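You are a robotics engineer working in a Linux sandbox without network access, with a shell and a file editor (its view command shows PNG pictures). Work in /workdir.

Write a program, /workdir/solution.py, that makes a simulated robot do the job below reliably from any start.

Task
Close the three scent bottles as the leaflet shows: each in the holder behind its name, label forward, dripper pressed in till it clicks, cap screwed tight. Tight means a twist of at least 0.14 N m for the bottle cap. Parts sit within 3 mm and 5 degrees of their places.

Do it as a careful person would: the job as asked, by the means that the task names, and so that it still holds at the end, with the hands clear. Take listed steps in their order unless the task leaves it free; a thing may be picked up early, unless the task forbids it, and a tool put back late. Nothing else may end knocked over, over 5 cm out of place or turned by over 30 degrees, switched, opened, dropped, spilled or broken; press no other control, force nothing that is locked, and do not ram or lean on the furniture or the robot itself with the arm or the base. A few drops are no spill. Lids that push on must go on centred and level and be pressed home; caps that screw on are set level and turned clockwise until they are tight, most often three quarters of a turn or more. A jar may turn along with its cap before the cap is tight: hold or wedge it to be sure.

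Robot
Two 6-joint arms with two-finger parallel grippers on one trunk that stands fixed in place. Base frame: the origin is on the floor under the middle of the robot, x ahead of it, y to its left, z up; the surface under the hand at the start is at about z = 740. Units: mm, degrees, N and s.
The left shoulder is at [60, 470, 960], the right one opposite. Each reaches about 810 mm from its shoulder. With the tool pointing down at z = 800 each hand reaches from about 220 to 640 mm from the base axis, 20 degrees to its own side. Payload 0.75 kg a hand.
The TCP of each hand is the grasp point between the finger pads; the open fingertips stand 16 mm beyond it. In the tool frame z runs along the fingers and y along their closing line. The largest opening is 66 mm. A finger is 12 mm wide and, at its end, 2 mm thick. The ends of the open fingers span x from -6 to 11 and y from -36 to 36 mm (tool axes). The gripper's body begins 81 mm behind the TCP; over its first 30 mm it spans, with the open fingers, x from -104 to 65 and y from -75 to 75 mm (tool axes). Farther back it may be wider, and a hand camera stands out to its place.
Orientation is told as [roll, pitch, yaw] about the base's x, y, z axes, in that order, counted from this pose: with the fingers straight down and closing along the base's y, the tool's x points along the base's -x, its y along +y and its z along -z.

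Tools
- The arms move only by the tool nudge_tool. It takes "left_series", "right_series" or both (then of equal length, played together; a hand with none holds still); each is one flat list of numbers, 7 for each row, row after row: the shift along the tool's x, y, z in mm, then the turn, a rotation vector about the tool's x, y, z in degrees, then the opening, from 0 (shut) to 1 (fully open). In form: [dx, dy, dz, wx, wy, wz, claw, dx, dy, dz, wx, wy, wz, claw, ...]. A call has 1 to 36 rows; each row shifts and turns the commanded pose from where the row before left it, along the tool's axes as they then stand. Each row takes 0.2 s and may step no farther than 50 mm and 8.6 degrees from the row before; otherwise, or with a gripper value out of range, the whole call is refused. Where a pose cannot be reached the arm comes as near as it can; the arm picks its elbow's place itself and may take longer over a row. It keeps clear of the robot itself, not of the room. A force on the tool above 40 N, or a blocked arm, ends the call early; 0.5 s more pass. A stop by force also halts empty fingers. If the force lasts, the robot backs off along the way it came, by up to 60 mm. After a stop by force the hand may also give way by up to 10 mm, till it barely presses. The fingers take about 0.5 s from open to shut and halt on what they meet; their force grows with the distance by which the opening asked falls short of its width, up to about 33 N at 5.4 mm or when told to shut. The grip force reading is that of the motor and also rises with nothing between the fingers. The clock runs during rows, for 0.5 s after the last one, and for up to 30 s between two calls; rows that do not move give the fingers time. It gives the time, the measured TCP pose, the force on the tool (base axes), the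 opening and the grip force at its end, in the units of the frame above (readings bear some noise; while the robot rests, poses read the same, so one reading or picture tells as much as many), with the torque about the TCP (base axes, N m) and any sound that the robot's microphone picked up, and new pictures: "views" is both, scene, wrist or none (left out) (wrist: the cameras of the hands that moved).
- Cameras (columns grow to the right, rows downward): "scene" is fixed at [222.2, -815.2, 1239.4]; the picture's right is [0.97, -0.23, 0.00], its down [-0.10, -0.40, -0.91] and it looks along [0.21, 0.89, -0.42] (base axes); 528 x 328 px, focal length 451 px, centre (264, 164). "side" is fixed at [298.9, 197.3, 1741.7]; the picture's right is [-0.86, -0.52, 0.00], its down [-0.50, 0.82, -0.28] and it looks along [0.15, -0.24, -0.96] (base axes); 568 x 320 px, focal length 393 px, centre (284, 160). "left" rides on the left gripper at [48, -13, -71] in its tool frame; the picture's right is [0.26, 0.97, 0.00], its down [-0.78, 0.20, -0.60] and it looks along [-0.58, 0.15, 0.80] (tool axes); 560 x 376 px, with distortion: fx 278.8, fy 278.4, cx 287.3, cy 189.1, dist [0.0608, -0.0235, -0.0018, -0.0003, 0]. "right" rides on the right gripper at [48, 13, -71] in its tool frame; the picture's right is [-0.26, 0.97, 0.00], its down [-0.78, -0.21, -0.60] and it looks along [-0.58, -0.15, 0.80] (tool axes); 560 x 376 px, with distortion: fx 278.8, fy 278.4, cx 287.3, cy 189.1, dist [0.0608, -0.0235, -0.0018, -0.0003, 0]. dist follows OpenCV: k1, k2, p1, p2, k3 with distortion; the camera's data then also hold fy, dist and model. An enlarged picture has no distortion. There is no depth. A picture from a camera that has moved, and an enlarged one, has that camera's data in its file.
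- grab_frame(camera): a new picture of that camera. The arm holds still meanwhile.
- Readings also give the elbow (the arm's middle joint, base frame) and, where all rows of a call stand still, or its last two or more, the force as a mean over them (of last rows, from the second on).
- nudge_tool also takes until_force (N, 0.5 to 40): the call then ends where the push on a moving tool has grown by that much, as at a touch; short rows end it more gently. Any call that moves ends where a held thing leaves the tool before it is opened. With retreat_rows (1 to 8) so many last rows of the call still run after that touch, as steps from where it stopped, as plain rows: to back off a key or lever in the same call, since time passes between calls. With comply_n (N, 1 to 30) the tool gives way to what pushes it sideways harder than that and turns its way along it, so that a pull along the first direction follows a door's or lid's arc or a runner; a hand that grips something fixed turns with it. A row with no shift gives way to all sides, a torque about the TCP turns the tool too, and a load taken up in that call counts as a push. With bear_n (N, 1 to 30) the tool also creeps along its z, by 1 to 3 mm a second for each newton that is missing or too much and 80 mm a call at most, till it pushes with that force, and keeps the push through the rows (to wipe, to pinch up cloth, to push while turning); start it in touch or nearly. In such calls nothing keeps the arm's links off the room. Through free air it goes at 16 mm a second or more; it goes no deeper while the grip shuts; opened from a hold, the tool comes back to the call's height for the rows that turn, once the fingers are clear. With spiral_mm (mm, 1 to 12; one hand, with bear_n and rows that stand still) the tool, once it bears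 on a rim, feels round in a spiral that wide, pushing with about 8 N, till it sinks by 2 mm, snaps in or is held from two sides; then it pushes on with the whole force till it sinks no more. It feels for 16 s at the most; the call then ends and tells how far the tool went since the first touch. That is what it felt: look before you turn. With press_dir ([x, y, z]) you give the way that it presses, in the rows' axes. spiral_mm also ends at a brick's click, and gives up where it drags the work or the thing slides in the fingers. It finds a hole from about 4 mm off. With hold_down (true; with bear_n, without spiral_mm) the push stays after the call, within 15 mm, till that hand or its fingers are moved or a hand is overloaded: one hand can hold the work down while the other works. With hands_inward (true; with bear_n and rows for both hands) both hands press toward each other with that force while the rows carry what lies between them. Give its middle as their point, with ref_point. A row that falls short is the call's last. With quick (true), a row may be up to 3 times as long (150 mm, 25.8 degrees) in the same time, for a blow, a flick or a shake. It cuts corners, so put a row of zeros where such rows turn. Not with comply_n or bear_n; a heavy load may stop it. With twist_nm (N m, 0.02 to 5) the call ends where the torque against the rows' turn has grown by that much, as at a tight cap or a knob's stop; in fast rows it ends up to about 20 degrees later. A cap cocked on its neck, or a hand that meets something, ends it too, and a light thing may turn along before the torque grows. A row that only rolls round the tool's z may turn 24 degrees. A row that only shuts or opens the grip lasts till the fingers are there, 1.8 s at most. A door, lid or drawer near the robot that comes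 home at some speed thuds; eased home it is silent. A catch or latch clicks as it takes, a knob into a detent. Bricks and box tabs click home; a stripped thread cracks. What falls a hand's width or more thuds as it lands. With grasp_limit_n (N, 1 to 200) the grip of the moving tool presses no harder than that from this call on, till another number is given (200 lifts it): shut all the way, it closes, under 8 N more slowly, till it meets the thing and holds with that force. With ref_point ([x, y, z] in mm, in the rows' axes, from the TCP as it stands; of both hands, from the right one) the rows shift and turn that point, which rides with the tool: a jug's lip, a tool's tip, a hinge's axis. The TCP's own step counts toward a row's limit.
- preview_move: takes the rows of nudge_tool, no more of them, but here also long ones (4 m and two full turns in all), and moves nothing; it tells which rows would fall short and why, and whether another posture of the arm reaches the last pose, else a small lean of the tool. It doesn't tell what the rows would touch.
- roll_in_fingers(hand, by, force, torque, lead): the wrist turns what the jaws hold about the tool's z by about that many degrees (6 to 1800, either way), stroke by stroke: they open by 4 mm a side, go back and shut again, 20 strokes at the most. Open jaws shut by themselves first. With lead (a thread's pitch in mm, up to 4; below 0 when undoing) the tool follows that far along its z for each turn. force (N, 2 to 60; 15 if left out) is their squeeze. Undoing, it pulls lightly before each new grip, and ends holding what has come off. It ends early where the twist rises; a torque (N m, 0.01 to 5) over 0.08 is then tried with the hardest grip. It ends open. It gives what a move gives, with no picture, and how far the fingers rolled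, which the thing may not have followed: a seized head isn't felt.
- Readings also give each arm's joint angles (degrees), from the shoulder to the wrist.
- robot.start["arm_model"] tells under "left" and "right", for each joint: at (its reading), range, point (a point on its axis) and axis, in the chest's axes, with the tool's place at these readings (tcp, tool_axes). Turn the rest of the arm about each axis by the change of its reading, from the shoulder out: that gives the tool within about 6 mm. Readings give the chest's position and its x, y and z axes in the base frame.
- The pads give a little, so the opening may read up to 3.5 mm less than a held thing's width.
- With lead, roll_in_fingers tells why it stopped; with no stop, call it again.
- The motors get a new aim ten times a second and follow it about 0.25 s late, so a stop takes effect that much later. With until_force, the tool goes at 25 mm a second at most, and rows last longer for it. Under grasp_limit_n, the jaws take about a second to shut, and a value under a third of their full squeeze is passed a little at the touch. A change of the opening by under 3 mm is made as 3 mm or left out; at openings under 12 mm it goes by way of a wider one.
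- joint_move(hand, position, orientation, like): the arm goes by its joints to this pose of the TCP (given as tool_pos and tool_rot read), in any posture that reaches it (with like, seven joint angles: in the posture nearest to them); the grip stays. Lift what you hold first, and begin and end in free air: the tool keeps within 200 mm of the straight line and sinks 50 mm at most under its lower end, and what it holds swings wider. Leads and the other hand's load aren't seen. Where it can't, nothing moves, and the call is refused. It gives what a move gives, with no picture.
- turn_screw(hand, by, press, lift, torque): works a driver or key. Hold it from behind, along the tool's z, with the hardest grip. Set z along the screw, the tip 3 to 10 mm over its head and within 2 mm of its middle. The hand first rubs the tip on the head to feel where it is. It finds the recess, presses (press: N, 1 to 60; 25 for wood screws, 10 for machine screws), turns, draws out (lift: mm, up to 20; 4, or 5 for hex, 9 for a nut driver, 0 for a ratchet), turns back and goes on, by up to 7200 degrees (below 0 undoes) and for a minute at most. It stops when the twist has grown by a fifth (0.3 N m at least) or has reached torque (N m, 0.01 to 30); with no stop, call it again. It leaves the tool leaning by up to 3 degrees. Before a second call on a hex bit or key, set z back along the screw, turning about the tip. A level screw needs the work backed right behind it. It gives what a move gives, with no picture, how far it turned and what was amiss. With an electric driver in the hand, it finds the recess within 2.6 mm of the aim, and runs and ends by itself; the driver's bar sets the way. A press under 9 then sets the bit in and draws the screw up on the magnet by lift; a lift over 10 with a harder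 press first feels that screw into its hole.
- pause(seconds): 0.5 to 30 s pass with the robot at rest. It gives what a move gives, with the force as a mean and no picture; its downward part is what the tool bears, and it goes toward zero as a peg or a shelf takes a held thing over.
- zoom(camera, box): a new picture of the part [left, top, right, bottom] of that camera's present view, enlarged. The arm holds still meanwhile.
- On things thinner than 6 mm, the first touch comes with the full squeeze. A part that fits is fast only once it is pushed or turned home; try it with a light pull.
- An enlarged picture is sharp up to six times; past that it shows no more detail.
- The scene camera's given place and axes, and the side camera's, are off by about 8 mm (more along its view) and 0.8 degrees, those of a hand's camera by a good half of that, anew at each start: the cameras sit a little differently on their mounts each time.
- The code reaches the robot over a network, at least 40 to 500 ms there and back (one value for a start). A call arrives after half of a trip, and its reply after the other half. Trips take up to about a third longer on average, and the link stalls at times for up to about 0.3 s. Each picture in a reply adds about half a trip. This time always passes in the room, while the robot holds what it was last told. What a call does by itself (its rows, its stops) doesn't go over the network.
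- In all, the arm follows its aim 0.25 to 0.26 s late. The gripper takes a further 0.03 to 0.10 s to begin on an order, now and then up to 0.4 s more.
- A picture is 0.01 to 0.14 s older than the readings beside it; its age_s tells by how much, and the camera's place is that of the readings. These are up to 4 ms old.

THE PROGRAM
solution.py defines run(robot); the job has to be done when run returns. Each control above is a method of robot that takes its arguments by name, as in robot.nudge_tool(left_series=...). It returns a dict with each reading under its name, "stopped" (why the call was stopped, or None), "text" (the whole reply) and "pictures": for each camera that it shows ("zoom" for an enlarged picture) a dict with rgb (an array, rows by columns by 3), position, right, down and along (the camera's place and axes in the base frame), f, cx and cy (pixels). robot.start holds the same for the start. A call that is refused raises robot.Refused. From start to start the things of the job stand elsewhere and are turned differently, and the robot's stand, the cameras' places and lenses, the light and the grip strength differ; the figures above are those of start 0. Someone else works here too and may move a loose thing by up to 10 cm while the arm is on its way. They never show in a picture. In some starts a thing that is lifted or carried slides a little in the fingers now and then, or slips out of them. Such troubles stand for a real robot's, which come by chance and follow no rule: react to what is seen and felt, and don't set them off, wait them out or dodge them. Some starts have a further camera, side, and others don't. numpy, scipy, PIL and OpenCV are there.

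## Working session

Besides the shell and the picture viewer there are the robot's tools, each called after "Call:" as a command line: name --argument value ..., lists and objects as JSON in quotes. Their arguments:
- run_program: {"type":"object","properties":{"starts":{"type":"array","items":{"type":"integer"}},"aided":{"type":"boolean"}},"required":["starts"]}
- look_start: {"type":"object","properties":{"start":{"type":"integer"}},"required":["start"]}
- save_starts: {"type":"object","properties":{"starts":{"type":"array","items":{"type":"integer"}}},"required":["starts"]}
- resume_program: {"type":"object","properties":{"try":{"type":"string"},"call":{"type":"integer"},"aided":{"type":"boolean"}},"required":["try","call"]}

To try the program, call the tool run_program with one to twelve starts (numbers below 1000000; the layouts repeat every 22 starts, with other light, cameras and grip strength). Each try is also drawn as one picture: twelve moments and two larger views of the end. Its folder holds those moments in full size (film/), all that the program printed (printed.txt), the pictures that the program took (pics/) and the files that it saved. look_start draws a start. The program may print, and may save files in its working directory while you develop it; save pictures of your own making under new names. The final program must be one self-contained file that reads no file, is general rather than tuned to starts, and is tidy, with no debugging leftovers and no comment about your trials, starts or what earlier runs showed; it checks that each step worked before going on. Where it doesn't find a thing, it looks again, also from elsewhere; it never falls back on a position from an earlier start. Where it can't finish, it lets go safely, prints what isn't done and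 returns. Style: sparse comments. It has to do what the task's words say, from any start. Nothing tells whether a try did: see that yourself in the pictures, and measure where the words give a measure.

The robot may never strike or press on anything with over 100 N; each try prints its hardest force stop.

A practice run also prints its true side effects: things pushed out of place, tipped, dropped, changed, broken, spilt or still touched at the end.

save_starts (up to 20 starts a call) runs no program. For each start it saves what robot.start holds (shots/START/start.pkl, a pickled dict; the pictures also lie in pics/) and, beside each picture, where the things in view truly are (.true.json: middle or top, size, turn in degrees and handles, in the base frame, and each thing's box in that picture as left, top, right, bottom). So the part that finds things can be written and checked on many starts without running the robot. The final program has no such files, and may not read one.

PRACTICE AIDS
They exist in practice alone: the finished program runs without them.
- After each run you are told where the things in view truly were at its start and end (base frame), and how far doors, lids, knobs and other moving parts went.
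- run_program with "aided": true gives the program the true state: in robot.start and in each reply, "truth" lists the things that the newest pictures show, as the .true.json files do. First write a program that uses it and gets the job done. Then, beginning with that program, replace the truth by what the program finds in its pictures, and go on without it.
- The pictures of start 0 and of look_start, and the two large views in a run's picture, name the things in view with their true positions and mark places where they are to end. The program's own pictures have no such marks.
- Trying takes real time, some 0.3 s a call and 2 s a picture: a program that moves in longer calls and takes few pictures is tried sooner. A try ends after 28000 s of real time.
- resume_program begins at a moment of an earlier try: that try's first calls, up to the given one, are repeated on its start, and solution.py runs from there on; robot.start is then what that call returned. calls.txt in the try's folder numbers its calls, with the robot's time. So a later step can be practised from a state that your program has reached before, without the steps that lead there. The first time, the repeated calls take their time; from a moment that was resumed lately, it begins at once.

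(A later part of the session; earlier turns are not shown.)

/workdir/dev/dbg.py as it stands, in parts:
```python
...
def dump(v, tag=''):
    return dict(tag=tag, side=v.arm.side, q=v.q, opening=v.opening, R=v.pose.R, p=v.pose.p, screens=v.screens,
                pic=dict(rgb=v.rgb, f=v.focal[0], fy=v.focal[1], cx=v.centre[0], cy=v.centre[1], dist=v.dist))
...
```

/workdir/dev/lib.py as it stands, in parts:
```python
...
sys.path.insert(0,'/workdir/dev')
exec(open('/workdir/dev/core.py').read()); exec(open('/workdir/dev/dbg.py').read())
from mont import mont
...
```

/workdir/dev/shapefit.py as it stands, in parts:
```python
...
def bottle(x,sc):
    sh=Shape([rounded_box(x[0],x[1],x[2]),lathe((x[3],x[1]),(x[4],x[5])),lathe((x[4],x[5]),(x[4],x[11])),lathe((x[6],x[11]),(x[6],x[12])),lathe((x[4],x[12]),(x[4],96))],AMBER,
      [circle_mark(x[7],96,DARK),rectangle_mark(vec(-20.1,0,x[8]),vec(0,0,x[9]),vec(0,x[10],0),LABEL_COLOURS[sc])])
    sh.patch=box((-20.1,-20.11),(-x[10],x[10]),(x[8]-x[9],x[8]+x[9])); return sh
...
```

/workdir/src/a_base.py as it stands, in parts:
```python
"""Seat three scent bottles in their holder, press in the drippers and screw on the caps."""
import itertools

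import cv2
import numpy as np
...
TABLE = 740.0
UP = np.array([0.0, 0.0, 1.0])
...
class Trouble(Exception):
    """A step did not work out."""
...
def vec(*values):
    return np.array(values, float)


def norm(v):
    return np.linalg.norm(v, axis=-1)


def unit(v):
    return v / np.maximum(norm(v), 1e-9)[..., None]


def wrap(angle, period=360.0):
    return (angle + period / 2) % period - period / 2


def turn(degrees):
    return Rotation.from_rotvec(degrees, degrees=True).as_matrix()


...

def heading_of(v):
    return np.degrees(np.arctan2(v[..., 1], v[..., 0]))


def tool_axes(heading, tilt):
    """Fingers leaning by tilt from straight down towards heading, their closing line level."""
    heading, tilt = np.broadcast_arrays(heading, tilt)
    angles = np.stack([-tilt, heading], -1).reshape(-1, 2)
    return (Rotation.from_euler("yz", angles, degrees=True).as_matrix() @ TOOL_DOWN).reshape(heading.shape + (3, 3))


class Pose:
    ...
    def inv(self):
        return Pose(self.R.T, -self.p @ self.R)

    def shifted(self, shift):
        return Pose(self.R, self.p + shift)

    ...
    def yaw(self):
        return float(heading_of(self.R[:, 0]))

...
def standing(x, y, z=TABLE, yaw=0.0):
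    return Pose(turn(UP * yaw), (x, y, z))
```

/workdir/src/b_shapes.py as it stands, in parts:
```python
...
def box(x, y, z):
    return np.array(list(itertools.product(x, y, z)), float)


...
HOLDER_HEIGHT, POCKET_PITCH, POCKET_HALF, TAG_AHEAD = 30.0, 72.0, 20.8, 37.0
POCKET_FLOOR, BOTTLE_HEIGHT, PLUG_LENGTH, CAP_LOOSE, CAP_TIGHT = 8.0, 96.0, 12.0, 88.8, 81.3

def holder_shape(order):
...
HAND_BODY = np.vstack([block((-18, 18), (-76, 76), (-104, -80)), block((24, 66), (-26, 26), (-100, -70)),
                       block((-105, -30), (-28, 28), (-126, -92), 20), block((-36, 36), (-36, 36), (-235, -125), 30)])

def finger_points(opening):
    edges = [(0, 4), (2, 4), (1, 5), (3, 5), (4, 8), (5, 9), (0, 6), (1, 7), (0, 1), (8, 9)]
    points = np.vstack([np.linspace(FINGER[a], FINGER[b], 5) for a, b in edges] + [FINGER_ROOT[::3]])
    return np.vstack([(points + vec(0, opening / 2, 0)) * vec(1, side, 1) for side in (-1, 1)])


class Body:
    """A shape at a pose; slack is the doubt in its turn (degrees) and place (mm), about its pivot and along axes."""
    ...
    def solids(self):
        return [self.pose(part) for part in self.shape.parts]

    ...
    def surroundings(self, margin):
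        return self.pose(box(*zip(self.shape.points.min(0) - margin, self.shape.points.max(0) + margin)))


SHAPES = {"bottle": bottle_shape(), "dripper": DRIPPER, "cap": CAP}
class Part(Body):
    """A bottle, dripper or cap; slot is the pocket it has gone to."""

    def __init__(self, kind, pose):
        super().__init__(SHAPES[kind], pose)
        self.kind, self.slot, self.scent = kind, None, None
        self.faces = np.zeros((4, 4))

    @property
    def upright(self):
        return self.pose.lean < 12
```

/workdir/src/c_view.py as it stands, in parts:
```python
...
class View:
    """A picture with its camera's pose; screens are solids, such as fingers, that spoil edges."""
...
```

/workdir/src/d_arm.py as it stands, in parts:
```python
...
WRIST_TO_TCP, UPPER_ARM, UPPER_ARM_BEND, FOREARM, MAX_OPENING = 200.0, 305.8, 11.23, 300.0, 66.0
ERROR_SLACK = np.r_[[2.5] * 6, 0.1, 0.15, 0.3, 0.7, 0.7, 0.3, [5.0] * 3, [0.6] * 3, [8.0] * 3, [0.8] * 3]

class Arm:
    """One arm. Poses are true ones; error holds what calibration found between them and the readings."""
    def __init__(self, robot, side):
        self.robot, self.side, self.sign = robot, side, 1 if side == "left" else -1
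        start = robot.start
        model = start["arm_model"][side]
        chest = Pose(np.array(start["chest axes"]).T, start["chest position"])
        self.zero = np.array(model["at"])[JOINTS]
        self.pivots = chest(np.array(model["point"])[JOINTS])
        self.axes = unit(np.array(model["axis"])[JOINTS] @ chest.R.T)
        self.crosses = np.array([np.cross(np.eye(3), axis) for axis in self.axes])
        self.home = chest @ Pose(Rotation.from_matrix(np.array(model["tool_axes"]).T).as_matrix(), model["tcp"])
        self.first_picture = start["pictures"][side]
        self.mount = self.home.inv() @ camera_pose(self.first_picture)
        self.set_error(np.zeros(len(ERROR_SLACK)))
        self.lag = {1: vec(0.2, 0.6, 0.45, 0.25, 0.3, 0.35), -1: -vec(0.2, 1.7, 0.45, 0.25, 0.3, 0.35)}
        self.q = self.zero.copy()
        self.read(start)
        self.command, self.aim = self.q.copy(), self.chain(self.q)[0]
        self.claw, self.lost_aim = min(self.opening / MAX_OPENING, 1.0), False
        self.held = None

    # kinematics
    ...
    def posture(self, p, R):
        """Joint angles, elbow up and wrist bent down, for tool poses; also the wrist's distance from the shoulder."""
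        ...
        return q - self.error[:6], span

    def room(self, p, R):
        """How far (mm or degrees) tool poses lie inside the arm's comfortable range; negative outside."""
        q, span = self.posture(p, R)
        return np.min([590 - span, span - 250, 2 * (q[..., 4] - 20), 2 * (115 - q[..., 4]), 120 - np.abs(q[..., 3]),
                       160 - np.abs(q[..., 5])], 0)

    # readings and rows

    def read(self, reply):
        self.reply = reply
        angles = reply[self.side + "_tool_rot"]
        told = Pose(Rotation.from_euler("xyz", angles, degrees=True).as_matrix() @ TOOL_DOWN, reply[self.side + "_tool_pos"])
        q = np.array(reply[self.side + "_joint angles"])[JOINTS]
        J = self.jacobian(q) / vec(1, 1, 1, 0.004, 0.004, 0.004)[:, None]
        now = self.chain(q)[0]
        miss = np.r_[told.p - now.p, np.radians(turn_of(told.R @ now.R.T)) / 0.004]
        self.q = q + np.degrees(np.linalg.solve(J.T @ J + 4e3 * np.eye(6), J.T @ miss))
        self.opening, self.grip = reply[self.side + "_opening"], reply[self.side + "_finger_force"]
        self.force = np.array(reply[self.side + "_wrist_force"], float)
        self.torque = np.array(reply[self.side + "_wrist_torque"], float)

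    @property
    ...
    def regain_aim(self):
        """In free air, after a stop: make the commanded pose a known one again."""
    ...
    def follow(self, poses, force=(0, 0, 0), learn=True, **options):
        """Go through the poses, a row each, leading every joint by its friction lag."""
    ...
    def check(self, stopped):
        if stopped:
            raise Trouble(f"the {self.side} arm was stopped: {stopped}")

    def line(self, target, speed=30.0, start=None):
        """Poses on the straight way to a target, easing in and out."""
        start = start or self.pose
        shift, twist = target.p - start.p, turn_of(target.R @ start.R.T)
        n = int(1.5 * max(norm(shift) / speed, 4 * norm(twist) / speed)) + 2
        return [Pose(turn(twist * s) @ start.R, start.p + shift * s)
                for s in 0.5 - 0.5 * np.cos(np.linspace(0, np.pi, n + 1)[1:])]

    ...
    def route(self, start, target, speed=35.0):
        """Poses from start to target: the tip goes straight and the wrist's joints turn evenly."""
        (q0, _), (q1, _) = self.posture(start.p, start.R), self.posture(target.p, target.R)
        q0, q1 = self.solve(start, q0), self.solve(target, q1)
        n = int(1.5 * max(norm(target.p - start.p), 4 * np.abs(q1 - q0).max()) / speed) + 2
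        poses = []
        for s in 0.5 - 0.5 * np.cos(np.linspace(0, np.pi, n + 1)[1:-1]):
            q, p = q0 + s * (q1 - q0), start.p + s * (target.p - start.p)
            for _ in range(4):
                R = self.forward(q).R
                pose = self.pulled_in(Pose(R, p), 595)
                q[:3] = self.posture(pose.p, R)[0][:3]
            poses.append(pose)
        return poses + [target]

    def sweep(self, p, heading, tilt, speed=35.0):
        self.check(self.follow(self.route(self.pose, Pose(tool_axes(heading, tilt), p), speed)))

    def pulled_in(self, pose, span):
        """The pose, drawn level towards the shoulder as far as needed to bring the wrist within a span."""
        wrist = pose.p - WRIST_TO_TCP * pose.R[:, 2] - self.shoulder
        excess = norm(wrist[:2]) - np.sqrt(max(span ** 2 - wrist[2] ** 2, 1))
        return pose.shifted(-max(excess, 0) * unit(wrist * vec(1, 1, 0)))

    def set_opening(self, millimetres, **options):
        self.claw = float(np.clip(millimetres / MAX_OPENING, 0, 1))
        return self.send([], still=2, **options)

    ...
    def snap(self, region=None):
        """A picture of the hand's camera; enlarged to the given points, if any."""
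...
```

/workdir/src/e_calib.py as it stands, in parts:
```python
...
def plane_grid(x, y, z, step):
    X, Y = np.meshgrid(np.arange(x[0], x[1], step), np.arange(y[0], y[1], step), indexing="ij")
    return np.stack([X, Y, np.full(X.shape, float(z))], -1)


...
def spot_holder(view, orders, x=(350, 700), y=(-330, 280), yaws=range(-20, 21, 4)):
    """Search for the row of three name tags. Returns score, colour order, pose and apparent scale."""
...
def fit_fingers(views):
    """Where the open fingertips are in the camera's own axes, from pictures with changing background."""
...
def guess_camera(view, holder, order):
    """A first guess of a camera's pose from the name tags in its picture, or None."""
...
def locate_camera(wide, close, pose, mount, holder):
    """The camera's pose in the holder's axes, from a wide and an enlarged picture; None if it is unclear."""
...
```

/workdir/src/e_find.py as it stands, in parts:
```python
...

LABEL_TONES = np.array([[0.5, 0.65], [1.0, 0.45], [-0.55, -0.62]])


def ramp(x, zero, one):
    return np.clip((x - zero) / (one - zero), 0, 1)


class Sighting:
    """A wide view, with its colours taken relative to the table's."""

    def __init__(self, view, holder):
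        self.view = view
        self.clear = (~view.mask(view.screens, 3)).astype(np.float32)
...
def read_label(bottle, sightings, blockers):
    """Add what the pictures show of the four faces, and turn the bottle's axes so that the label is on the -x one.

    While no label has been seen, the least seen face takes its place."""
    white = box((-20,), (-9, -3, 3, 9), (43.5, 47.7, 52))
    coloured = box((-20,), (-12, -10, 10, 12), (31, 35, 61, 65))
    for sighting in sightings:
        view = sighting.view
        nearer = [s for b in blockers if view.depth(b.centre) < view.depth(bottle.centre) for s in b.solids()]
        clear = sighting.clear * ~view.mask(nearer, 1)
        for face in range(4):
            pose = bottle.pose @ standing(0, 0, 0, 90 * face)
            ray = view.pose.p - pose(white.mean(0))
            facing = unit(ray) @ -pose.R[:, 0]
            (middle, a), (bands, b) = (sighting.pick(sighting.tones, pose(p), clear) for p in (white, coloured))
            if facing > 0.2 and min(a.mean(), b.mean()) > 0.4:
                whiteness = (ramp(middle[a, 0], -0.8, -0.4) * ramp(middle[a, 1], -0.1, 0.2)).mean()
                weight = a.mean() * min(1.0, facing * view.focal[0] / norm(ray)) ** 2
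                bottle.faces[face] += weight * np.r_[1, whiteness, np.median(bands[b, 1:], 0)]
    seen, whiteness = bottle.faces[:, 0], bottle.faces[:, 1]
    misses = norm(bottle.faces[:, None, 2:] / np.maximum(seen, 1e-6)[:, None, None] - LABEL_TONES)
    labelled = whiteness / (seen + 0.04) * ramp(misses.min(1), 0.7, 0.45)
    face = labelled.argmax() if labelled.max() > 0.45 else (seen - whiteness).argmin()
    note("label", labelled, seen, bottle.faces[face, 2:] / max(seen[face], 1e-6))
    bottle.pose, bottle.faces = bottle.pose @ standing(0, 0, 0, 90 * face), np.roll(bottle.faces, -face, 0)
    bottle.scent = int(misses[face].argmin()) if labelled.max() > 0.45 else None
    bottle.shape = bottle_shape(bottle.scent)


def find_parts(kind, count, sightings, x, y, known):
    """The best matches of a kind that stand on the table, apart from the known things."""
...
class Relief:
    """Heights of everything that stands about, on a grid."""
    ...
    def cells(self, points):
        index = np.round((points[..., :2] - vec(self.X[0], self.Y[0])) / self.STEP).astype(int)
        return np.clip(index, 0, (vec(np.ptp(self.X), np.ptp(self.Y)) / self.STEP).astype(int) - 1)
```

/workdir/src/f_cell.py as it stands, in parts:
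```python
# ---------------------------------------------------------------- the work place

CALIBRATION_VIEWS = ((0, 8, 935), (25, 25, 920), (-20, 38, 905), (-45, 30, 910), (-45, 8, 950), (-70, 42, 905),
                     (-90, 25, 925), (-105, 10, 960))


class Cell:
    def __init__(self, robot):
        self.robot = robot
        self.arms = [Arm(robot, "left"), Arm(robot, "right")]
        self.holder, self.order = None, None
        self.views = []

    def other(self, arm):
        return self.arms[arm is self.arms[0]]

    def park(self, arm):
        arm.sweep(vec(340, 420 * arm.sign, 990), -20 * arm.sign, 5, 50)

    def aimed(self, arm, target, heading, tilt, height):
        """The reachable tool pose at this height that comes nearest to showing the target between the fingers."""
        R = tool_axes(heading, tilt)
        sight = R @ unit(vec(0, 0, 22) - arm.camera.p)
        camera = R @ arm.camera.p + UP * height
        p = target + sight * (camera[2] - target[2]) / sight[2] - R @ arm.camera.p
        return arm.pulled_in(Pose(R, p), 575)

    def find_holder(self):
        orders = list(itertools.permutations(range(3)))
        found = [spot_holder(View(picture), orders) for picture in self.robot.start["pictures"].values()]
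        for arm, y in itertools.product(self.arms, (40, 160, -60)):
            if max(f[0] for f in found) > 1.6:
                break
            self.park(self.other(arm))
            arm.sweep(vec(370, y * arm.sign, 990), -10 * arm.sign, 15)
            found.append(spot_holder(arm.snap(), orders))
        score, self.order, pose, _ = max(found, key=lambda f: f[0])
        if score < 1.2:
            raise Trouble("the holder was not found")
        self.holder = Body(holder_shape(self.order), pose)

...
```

```bash
cd /workdir && python3 - <<'E'
p='src/a_base.py';s=open(p).read()
s=s.replace("import itertools\n","import itertools\nfrom collections import namedtuple\n")
s=s.replace('''def heading_of(v):''','''def ramp(x, zero, one):
    return np.clip((x - zero) / (one - zero), 0, 1)


def eased(n):
    return 0.5 - 0.5 * np.cos(np.linspace(0, np.pi, n + 1)[1:])


def heading_of(v):''')
open(p,'w').write(s)

p='src/e_find.py';s=open(p).read()
s=s.replace('''def ramp(x, zero, one):
    return np.clip((x - zero) / (one - zero), 0, 1)


''','')
s=s.replace("LABEL_TONES = np.array([[0.5, 0.65], [1.0, 0.45], [-0.55, -0.62]])","LABEL_HUES = vec(49, 23, -130)")
s=s.replace('''    seen, whiteness = bottle.faces[:, 0], bottle.faces[:, 1]
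    misses = norm(bottle.faces[:, None, 2:] / np.maximum(seen, 1e-6)[:, None, None] - LABEL_TONES)
    labelled = whiteness / (seen + 0.04) * ramp(misses.min(1), 0.7, 0.45)
''','''    seen, whiteness = bottle.faces[:, 0], bottle.faces[:, 1]
    misses = np.abs(wrap(heading_of(bottle.faces[:, 2:])[:, None] - LABEL_HUES))
    labelled = whiteness / (seen + 0.04) * ramp(misses.min(1), 45, 25)
''')
open(p,'w').write(s)

p='src/b_shapes.py';s=open(p).read()
s=s.replace("POCKET_FLOOR, BOTTLE_HEIGHT, PLUG_LENGTH, CAP_LOOSE, CAP_TIGHT = 8.0, 96.0, 12.0, 88.8, 81.3",
"POCKET_FLOOR, BOTTLE_HEIGHT, DRIPPER_HOME, CAP_LOOSE, CAP_TIGHT, THREAD_PITCH = 8.5, 96.0, 84.0, 88.8, 81.3, 4.0")
s=s.replace('''def finger_points(opening):''','''def hand_points(opening):''')
s=s.replace('''    return np.vstack([(points + vec(0, opening / 2, 0)) * vec(1, side, 1) for side in (-1, 1)])''','''    return np.vstack([(points + vec(0, opening / 2, 0)) * vec(1, side, 1) for side in (-1, 1)] + [HAND_BODY])''')
s=s.replace('''slot is the pocket it has gone to."""''','''slot is the pocket it has gone to, home that it is fast there."""''')
s=s.replace("self.kind, self.slot, self.scent = kind, None, None\n        self.faces = np.zeros((4, 4))","self.kind, self.slot, self.home = kind, None, False\n        self.scent, self.faces, self.doubtful = None, np.zeros((4, 4)), False")
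open(p,'w').write(s)

p='src/d_arm.py';s=open(p).read()
a=s.index('    def room(');b=s.index('    # readings and rows')
s=s[:a]+'''    def strain(self, p, R):
        """How awkward tool poses are for the arm: 0 at ease, infinite out of its range."""
        q, span = self.posture(p, R)
        limits = ((span, 535, 597), (span, 300, 230), (q[..., 1], 62, 69.5), (np.abs(q[..., 3]), 50, 100),
                  (q[..., 4], 40, 7), (q[..., 4], 100, 122), (np.abs(q[..., 5]), 125, 168))
        shares = np.array([ramp(value, easy, limit) for value, easy, limit in limits])
        return np.where(shares.max(0) < 1, (2 * shares ** 2 + 4 * shares ** 6).sum(0), np.inf)

'''+s[b:]
s=s.replace("        self.held = None\n","        self.held, self.grasp, self.sounds = None, None, \"\"\n")
s=s.replace('''        self.claw, self.lost_aim = min(self.opening / MAX_OPENING, 1.0), False
        self.held, self.grasp, self.sounds = None, None, ""
''','''        self.claw, self.lost_aim = min(self.opening / MAX_OPENING, 1.0), False
''')
s=s.replace('''        self.q = self.zero.copy()
        self.read(start)''','''        self.q, self.held, self.grasp, self.sounds = self.zero.copy(), None, None, ""
        self.read(start)''')
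s=s.replace('''        self.force = np.array(reply[self.side + "_wrist_force"], float)
''','''        self.force = np.array(reply[self.side + "_wrist_force"], float)
        self.sounds += str(reply.get("heard") or "")
''')
s=s.replace('''        return [Pose(turn(twist * s) @ start.R, start.p + shift * s)
                for s in 0.5 - 0.5 * np.cos(np.linspace(0, np.pi, n + 1)[1:])]''','''        return [Pose(turn(twist * s) @ start.R, start.p + shift * s) for s in eased(n)]''')
s=s.replace("for s in 0.5 - 0.5 * np.cos(np.linspace(0, np.pi, n + 1)[1:-1]):","for s in eased(n)[:-1]:")
a=s.index('    def sweep(');b=s.index('    def pulled_in(')
s=s[:a]+'''    def raised(self, pose, height):
        return self.pulled_in(pose.shifted(UP * max(height - pose.p[2], 0)), 598)

    def travel(self, target):
        """Take the empty hand up, over everything and down to a pose."""
        if self.pose.p[2] < TRAVEL_HEIGHT - 12:
            self.move(self.raised(self.pose, TRAVEL_HEIGHT))
        self.regain_aim()
        over = self.raised(target, TRAVEL_HEIGHT)
        down = self.line(target, 20, over) if target.p[2] < TRAVEL_HEIGHT else []
        self.check(self.follow(self.route(self.pose, over, 40) + down))

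'''+s[b:]
s=s.replace("ERROR_SLACK = ","TRAVEL_HEIGHT = 905.0\nERROR_SLACK = ",1)
open(p,'w').write(s)

open('src/f_cell.py','w').write('''# ---------------------------------------------------------------- the work place

CALIBRATION_VIEWS = ((0, 8, 935), (25, 25, 920), (-20, 38, 905), (-45, 30, 910), (-45, 8, 950), (-70, 33, 910),
                     (-90, 25, 925), (-105, 10, 960))
SURVEY_VIEWS = ((590, 300, 940, -105, 20), (470, 330, 1010, -90, 0), (330, 110, 1040, 0, -10), (330, 290, 1030, -60, 0))
FURTHER_VIEWS = ((300, 400, 1000, 0, -10), (480, 150, 960, -60, -5), (330, -20, 980, -40, -15))
KINDS = ("bottle", "dripper", "cap")


class Cell:
    """The arms, and what is known of the things on the table."""

    def __init__(self, robot):
        self.robot = robot
        self.arms = [Arm(robot, "left"), Arm(robot, "right")]
        self.holder, self.order, self.relief, self.parts = None, None, None, []

    def park(self, arm):
        pose = Pose(tool_axes(-20 * arm.sign, 5), (340, 420 * arm.sign, 990))
        if norm(arm.pose.p - pose.p) > 40:
            arm.travel(pose)

    def travel(self, arm, target):
        self.park(self.arms[arm is self.arms[0]])
        arm.travel(target)

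    def aimed(self, arm, target, heading, tilt, height, through=(0, 0, 22)):
        """The reachable tool pose at this height that comes nearest to showing the target behind a point of the tool."""
        R = tool_axes(heading, tilt)
        sight = R @ unit(through - arm.camera.p)
        camera = R @ arm.camera.p + UP * height
        p = target + sight * (camera[2] - target[2]) / sight[2] - R @ arm.camera.p
        return arm.pulled_in(Pose(R, p), 575)

    def placed(self, kind, slot):
        return next((part for part in self.parts if part.kind == kind and part.slot == slot), None)

    def seat(self, kind, slot):
        """Where a part comes to rest at a pocket."""
        if kind == "bottle":
            return self.holder.pose @ standing(0, (1 - slot) * POCKET_PITCH, POCKET_FLOOR)
        return standing(*self.placed("bottle", slot).pose(UP * (DRIPPER_HOME if kind == "dripper" else CAP_LOOSE)))

    def others(self, *left_out, slot=None):
        """The known things, but for some parts and what is at one pocket."""
        return [self.holder] + [part for part in self.parts if part not in left_out and (slot is None or part.slot != slot)]

    def find_holder(self):
        orders = list(itertools.permutations(range(3)))
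        found = [spot_holder(View(picture), orders) for picture in self.robot.start["pictures"].values()]
        for arm, y in itertools.product(self.arms, (40, 160, -60)):
            if max(f[0] for f in found) > 1.6:
                break
            self.travel(arm, Pose(tool_axes(-10 * arm.sign, 15), (370, y * arm.sign, 990)))
            found.append(spot_holder(arm.snap(), orders))
        score, self.order, pose, _ = max(found, key=lambda f: f[0])
        if score < 1.2:
            raise Trouble("the holder was not found")
        self.holder = Body(holder_shape(self.order), pose)

    def sight_holder(self, arm):
        """Look at the holder from many sides. Returns the fingers' fit and the views with their measured poses."""
        target = self.holder.pose(vec(-20, 0, HOLDER_HEIGHT))
        arm.set_opening(MAX_OPENING)
        views, pairs = [], []
        for heading, tilt, height in CALIBRATION_VIEWS:
            pose = self.aimed(arm, target, heading * arm.sign, tilt, height)
            if np.isfinite(arm.strain(pose.p, pose.R)):
                self.travel(arm, pose)
                wide = arm.snap()
                views.append(wide)
                guess = guess_camera(wide, self.holder, self.order)
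                if guess:
                    pairs.append((wide, arm.snap((wide.pose @ guess.inv())(self.holder.surroundings(6))), guess))
        fingers = fit_fingers(views)
        sights = [(close, locate_camera(wide, close, guess, fingers[2], self.holder)) for wide, close, guess in pairs]
        sights = [(view, pose) for view, pose in sights if pose]
        if len(sights) < 4:
            raise Trouble(f"the {arm.side} camera did not see the holder well enough")
        return fingers, sights

    def calibrate(self):
        fingers, sights = {}, []
        for arm in self.arms:
            fingers[arm.side], found = self.sight_holder(arm)
            sights += found
        misses = calibrate(self.arms, sights, fingers, self.holder)
        note("calibration", misses.round(1), self.holder.pose.p, self.holder.pose.yaw)
        if np.median(misses) > 4:
            raise Trouble("the arms could not be calibrated on the holder")

    def look_round(self, stations):
        sightings = []
        for arm in sorted(self.arms, key=lambda arm: abs(arm.pose.p[1])):
            for x, y, z, heading, tilt in stations:
                pose = Pose(tool_axes(heading * arm.sign, tilt), (x, self.holder.pose.p[1] + y * arm.sign, z))
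                self.travel(arm, arm.pulled_in(pose, 575))
                arm.set_opening(MAX_OPENING)
                sightings.append(Sighting(arm.snap(), self.holder))
        return sightings

    def survey(self):
        """Find all loose parts and the heights of everything else, from more places if some part is missing."""
        sightings, y = [], self.holder.pose.p[1]
        for stations in (SURVEY_VIEWS, FURTHER_VIEWS):
            sightings += self.look_round(stations)
            self.parts = [part for part in self.parts if part.slot is not None]
            for kind in KINDS:
                wanted = 3 - sum(part.kind == kind for part in self.parts)
                if wanted:
                    self.parts += find_parts(kind, wanted, sightings, (225, 730), (y - 440, y + 440), self.others())
            if len(self.parts) == 3 * len(KINDS):
                break
        for part in self.parts:
            if part.kind == "bottle" and part.slot is None:
                read_label(part, sightings, self.others(part))
        self.relief = Relief(sightings, self.others())
        keep(sightings)


''')

open('src/g_plan.py','w').write('''# ---------------------------------------------------------------- planning

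# The fingertips' lower corner goes this high on a part and this far short of its axis.
Grip = namedtuple("Grip", "height short opening width")
GRIPS = {"bottle": Grip(82.5, 2.0, 44, 20.5), "dripper": Grip(13.0, 2.5, 38, 18.9), "cap": Grip(9.0, 1.0, 46, 28.5)}
CORNER = vec(8.5, 0, 16)
HEADINGS, TILTS = np.arange(0, 360, 5.0), np.arange(15, 61, 5.0)
REGRIP_COST = 3.0

# A part is taken with the tool at a heading and tilt, and brought to a goal: at a pocket, or on the table if slot is None.
Move = namedtuple("Move", "cost part arm heading tilt goal slot")


def grasp_at(place, heading, tilt, grip):
    R = tool_axes(heading, tilt)
    return place + UP * grip.height - grip.short * np.cross(R[..., 1], UP) - R @ CORNER, R


class Obstacles:
    """Ceilings over everything that stands about, one for each safety margin."""
    MARGINS, COSTS = (4, 8, 14, 22), vec(0, 0.3, 1.2, 5, np.inf)

    def __init__(self, relief, bodies):
        self.cells = relief.cells
        heights = np.where(relief.heights > TABLE, relief.heights, 0).astype(np.float32)
        for solid in (solid for body in bodies for solid in body.solids()):
            patch = np.zeros(heights.shape, np.float32)
            cv2.fillConvexPoly(patch, cv2.convexHull(self.cells(solid)[:, ::-1].astype(np.int32)), float(solid[:, 2].max()))
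            heights = np.maximum(heights, patch)
        discs = [cv2.getStructuringElement(cv2.MORPH_ELLIPSE, (2 * round(m / relief.STEP) + 1,) * 2) for m in self.MARGINS]
        self.ceilings = np.dstack([cv2.dilate(heights, disc) + margin for disc, margin in zip(discs, self.MARGINS)])

    def lift_needed(self, points):
        """For each margin, by how much each set of points would have to rise to keep it."""
        i, j = np.moveaxis(self.cells(points), -1, 0)
        return (self.ceilings[i, j] - points[..., 2:]).max(-2)

    def cost(self, points):
        return self.COSTS[(self.lift_needed(points) > 0).sum(-1)]


def grasp_costs(arms, obstacles, pose, grip):
    """The cost of each grasp of a standing part: by arm, tilt, and heading counted from the part's yaw."""
    tilt, heading = np.meshgrid(TILTS, HEADINGS + pose.yaw, indexing="ij")
    p, R = grasp_at(pose.p, heading, tilt, grip)
    costs = np.array([np.maximum(arm.strain(p, R), arm.strain(p + 30 * UP, R)) for arm in arms]) + ((tilt - 25) / 22) ** 2
    able = np.isfinite(costs).any(0)
    if able.any():
        points = hand_points(grip.opening) @ np.swapaxes(R[able], 1, 2) + p[able][:, None]
        low = points[:, -len(HAND_BODY):, 2].min(1) < TABLE + 15
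        costs[:, able] += np.where(low, np.inf, obstacles.cost(points))
    return costs


def cheapest(costs):
    return np.unravel_index(costs.argmin(), costs.shape)


class Planner:
    """Finds the next move for one kind of part: straight to a pocket, or to a free spot for a better grip."""

    def __init__(self, cell, kind):
        self.cell, self.kind, self.spots = cell, kind, None

    def costs(self, pose, bodies):
        return grasp_costs(self.cell.arms, Obstacles(self.cell.relief, bodies), pose, GRIPS[self.kind])

    def free_spots(self):
        """Spots on the table, each with its grasp costs by the part's yaw and the costs of turning a part there."""
        if self.spots is None:
            obstacles = Obstacles(self.cell.relief, self.cell.others())
            footprint = SHAPES[self.kind].points * vec(1.4, 1.4, 0)
            turned = np.add.outer(*[np.arange(len(HEADINGS))] * 2) % len(HEADINGS)
            self.spots = []
            for place in plane_grid((310, 640), self.cell.holder.pose.p[1] + vec(-210, 211), TABLE, 35).reshape(-1, 3):
                if obstacles.cost(place + footprint) == 0:
                    plain = grasp_costs(self.cell.arms, obstacles, standing(*place), GRIPS[self.kind]).astype(np.float32)
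                    costs = np.moveaxis(plain[..., turned], 2, 0)
                    self.spots.append((place, costs, (plain + costs).min((1, 2, 3))[turned[-np.arange(len(HEADINGS))]]))
        return self.spots

    def plan(self, part, slot):
        seat = self.cell.seat(self.kind, slot)
        start = self.costs(part.pose, self.cell.others(part))
        end = self.costs(seat, self.cell.others(part, slot=slot))
        way = end.argmin(2)
        if self.kind != "bottle":
            end = end.min(2, keepdims=True)
        a, t, g = cheapest(start + end)
        goal = seat if self.kind == "bottle" else standing(*seat.p, HEADINGS[way[a, t]] - HEADINGS[g])
        best = (np.inf if part.doubtful else (start + end).min(), (a, t, g), goal, slot)
        for place, costs, turning in self.free_spots() if best[0] > REGRIP_COST + 1 else ():
            onward = (costs + end).min((1, 2, 3))
            onward = np.minimum(onward, (turning + onward).min(1) + REGRIP_COST)
            total = (start + costs).min((1, 2, 3)) + onward + REGRIP_COST
            total += 0.002 * (norm(place - part.pose.p) + norm(place - seat.p))
            if total.min() < best[0]:
                k = total.argmin()
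                best = (total[k], cheapest(start + costs[k]), standing(*place, HEADINGS[k]), None)
        cost, (a, t, g), goal, slot = best
        return Move(cost, part, self.cell.arms[a], part.pose.yaw + HEADINGS[g], TILTS[t], goal, slot)

    def next_move(self):
        cell = self.cell
        loose = [part for part in cell.parts if part.kind == self.kind and part.slot is None]
        slots = [slot for slot in range(3) if not cell.placed(self.kind, slot)]
        moves = {(part, slot): self.plan(part, slot) for part in loose for slot in slots if part.scent in (None, cell.order[slot])}
        shares = [[moves[pair] for pair in zip(loose, order) if pair in moves] for order in itertools.permutations(slots)]
        share = min(shares, key=lambda share: sum(min(move.cost, 100) - 200 for move in share))
        move = min(share, key=lambda move: move.cost, default=None)
        if move is None or not np.isfinite(move.cost):
            raise Trouble(f"no {self.kind} was found within reach")
        return move


def carry_way(arm, obstacles, start, goal, turning, opening):
    """Poses of the held part from above its start to above a goal, as low as what lies between allows."""
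    hold = arm.grasp.inv()
    load = np.vstack([hold(hand_points(opening)), arm.held.shape.points[::3]])
    low = max(start.p[2], goal.p[2])
    along = np.linspace(0, 1, 31)
    R = turn(np.outer(start.yaw + turning * along, UP))
    middle = (start.p + goal.p) * vec(0.5, 0.5, 0) + UP * low
    ways = []
    for via in middle + box(*[np.arange(-140, 141, 35)] * 2, (0,)):
        corners = np.array([np.r_[start.p[:2], low], via, np.r_[goal.p[:2], low]])
        lengths = np.r_[0, np.cumsum(norm(np.diff(corners, axis=0)) + 0.01)]
        places = np.array([np.interp(along * lengths[-1], lengths, c) for c in corners.T]).T
        lift = max(obstacles.lift_needed(load @ np.swapaxes(R, 1, 2) + places[:, None])[:, 2].max(), 0)
        strain = arm.strain(places + UP * lift + R @ hold.p, R @ hold.R).max()
        ways.append((lift + 0.2 * lengths[-1] + 10 * min(strain, 50), corners + UP * lift, lengths))
    _, corners, lengths = min(ways, key=lambda way: way[0])
    shares = eased(int(1.5 * max(lengths[-1] / 18, abs(turning) / 6)) + 2)
    return [standing(*[np.interp(s * lengths[-1], lengths, c) for c in corners.T], start.yaw + turning * s) for s in np.r_[0, shares]]


def stroke_plan(cell, cap):
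    """The arm, tilt, first heading and length of the strokes that turn a cap on its bottle."""
    obstacles = Obstacles(cell.relief, cell.others(slot=cap.slot))
    costs = grasp_costs(cell.arms, obstacles, standing(*cap.pose.p), GRIPS["cap"]) + TILTS[:, None] / 30
    plans = []
    for steps in (4, 6, 9, 12, 15, 18):
        worst = np.max([np.roll(costs, k, 2) for k in range(steps + 1)], 0)
        a, t, g = cheapest(worst)
        plans.append((worst.min() + 25 / steps, cell.arms[a], TILTS[t], HEADINGS[g], 5 * steps))
    cost, *plan = min(plans, key=lambda plan: plan[0])
    note("strokes", cost, plan[0].side, *plan[1:])
    if not np.isfinite(cost):
        raise Trouble("the cap is out of reach")
    return plan


''')
p='dev/dbg.py';s=open(p).read()
s+='''KEPT=[]
def keep(S): KEPT.append([dump(s.view,'survey') for s in S])
'''
open(p,'w').write(s)
E
python3 dev/build.py; cat > dev/plan0.py <<'E'
exec(open('/workdir/dev/lib.py').read())
NOTES=[]
def note(*a): NOTES.append(a)
for s in map(int,sys.argv[1:]):
    c,vs,L,T=load(s);S=[Sighting(v,c.holder) for v in vs[16:]];y=c.holder.pose.p[1];c.parts=[]
    for kind in KINDS: c.parts+=find_parts(kind,3,S,(230,720),(y-400,y+400),c.others())
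    for b in c.parts[:3]: read_label(b,S,c.others(b))
    c.relief=Relief(S,c.others());t0=time.time();print(s,round(y))
    for kind in KINDS:
        line='  '
        for n in range(9):
            if all(c.placed(kind,k) for k in range(3)): break
            try: m=Planner(c,kind).next_move()
            except Trouble as t: line+=str(t);break
            h=wrap(m.heading+45*m.arm.sign);h2=wrap(m.heading+m.goal.yaw-m.part.pose.yaw+45*m.arm.sign)
            p,R=grasp_at(m.part.pose.p,m.heading,m.tilt,GRIPS[kind]);m.arm.grasp=Pose(R,p).inv()@m.part.pose;m.arm.held=m.part
            hover={'bottle':30,'dripper':20,'cap':28}[kind] if m.slot is not None else 12
            W=carry_way(m.arm,Obstacles(c.relief,c.others(m.part)),m.part.pose.shifted(UP*12),m.goal.shifted(UP*hover),h2-h,25)
            st=max(m.arm.strain((w@m.arm.grasp.inv()).p,(w@m.arm.grasp.inv()).R) for w in W)
            line+=f"[{m.cost:.1f} {m.arm.side[0].upper()} t{m.tilt:.0f} {wrap(m.heading):.0f}>{wrap(m.heading+h2-h):.0f} {m.slot if m.slot is not None else m.goal.p[:2].round().astype(int)} z{W[0].p[2]-740:.0f} s{st:.1f}]"
            m.part.pose,m.part.slot=m.goal,m.slot
            if kind=='cap' and m.slot is not None: a=stroke_plan(c,m.part);line+=f"({NOTES[-1][1]:.1f} {a[0].side[0].upper()} t{a[1]:.0f} {wrap(a[2]):.0f}/{a[3]})"
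        print(line)
    print(f'  {time.time()-t0:.0f}s',flush=True)
E
(python3 dev/plan0.py 22 23 24 26 > /tmp/a.txt 2>&1 & python3 dev/plan0.py 27 29 30 31 > /tmp/b.txt 2>&1; wait); cat /tmp/a.txt /tmp/b.txt
```

```text
22 -33
  [0.6 L t30 -13>-25 0 z44 s0.3][0.7 R t30 65>40 2 z44 s0.6][6.0 L t40 -36>-100 [415  37] z44 s0.9][0.6 R t30 80>65 1 z44 s0.5]
  [0.0 R t25 0>20 2 z118 s0.0][0.3 L t30 -25>-40 0 z118 s0.2][0.8 R t30 -70>60 1 z118 s0.4]
  [0.3 R t20 30>35 2 z130 s0.1](2.6 R t25 85/90)[0.9 R t30 105>60 1 z130 s0.5](5.0 R t30 80/75)[3.5 R t40 -55>60 0 z130 s1.4](3.9 L t35 -5/75)
  6s
23 -133
  [0.0 R t25 89>65 2 z44 s0.0][3.3 L t45 -15>-30 0 z44 s1.4][6.1 L t45 -50>-20 [415 -63] z13 s2.0][0.0 R t25 90>65 1 z44 s0.0]
  [0.0 R t25 100>0 1 z118 s0.0][0.2 R t30 -55>60 0 z118 s0.0][0.4 R t25 -15>0 2 z118 s0.0]
  [0.0 R t25 110>0 1 z130 s0.0](2.5 R t25 90/90)[0.0 R t25 90>55 2 z130 s0.0](2.4 R t15 110/90)[0.5 R t30 -60>60 0 z141 s0.1](3.9 R t30 85/90)
  6s
24 -29
  [0.0 R t25 41>50 2 z44 s0.0][0.2 L t30 -72>-45 0 z44 s0.1][2.6 L t40 5>-45 1 z118 s1.5]
  [0.0 R t25 -60>25 2 z118 s0.0][0.2 L t30 -105>-40 0 z118 s0.1][0.6 R t35 0>65 1 z118 s0.1]
  [0.2 R t25 5>30 2 z130 s0.0](2.7 R t25 75/75)[1.0 R t30 90>60 1 z130 s0.6](5.3 R t30 80/75)[4.9 R t40 -30>60 0 z130 s1.7](3.7 L t35 -5/75)
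  5s
26 -78
  [3.6 L t45 -109>-4 0 z44 s1.4][3.7 L t25 22>-100 [345 -43] z12 s0.0][0.0 R t25 100>1 2 z44 s0.0][6.7 L t45 -47>-120 [415  27] z44 s1.1][0.2 R t30 25>71 1 z44 s0.1]
  [0.1 R t20 5>15 2 z118 s0.0][0.1 R t30 0>60 1 z118 s0.0][1.1 R t35 110>45 0 z118 s0.4]
  [0.1 R t30 -30>55 1 z130 s0.0](3.1 R t30 75/75)[1.3 R t30 55>55 2 z130 s0.1](2.5 R t20 85/90)[2.6 R t40 -25>10 0 z141 s1.2](5.1 L t45 -15/60)
  8s
27 -29
  [0.5 L t30 -20>-40 0 z44 s0.1][0.7 R t35 55>80 2 z44 s0.3][4.4 L t25 -87>15 [415  41] z13 s0.1][0.6 R t30 35>65 1 z44 s0.6]
  [0.3 R t25 -10>25 2 z118 s0.0][0.4 L t30 -45>-40 0 z118 s0.3][0.5 R t35 120>65 1 z118 s0.1]
  [0.3 R t25 60>30 2 z130 s0.0](2.7 R t25 75/75)[0.9 R t30 -40>60 1 z130 s0.6](5.3 R t30 80/75)[4.0 R t25 100>-10 [415 -29] z13 s0.9][0.3 L t30 -20>-40 0 z130 s0.2](3.7 L t35 -5/75)
  11s
29 -33
  [0.4 L t30 -51>-55 0 z44 s0.2][3.7 L t25 40>0 [415  37] z12 s0.0][0.0 R t25 55>55 2 z44 s0.1][5.6 L t35 -43>5 [345 -33] z14 s0.7][0.6 R t30 -35>65 1 z44 s0.5]
  [0.0 R t25 95>25 2 z118 s0.0][0.8 L t35 -25>-55 0 z118 s0.3][0.9 R t30 155>60 1 z118 s0.4]
  [0.3 R t20 15>35 2 z130 s0.2](2.7 R t25 75/75)[1.2 L t35 -65>-30 0 z130 s1.3](3.6 L t35 -5/75)[2.7 R t40 70>10 1 z130 s0.3](5.1 R t30 80/75)
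  7s
30 -130
  [0.0 R t25 50>60 2 z44 s0.0][2.1 R t40 49>5 0 z44 s1.4][8.1 L t50 -46>-100 [415 -60] z14 s1.7][0.0 R t25 110>65 1 z44 s0.0]
  [0.0 R t25 110>0 2 z118 s0.1][0.0 R t25 110>0 1 z118 s0.0][0.8 R t30 -30>60 0 z118 s0.2]
  [0.0 R t25 -40>5 1 z130 s0.0](2.5 R t25 85/90)[0.2 R t20 -15>45 2 z130 s0.0](2.4 R t15 80/90)[1.0 R t30 -10>60 0 z130 s0.7](4.2 R t30 85/90)
  6s
31 -27
  [0.5 L t30 -13>-25 0 z44 s0.2][3.8 L t25 -84>-95 [415   8] z12 s0.0][0.0 R t25 35>35 2 z44 s0.0][5.0 L t30 -9>-150 [345  43] z14 s0.1][0.9 R t30 115>40 1 z44 s0.5]
  [0.2 R t25 10>35 2 z118 s0.0][0.3 L t30 -40>-40 0 z118 s0.2][0.7 R t35 105>65 1 z118 s0.3]
  [0.3 R t25 80>35 2 z130 s0.0](2.8 R t30 85/90)[1.6 R t40 -45>10 1 z130 s0.3](6.0 R t30 70/45)[4.2 R t25 -25>-10 [415 -27] z12 s0.0][0.3 L t30 -90>-40 0 z130 s0.2](3.8 L t35 -5/75)
  10s
```

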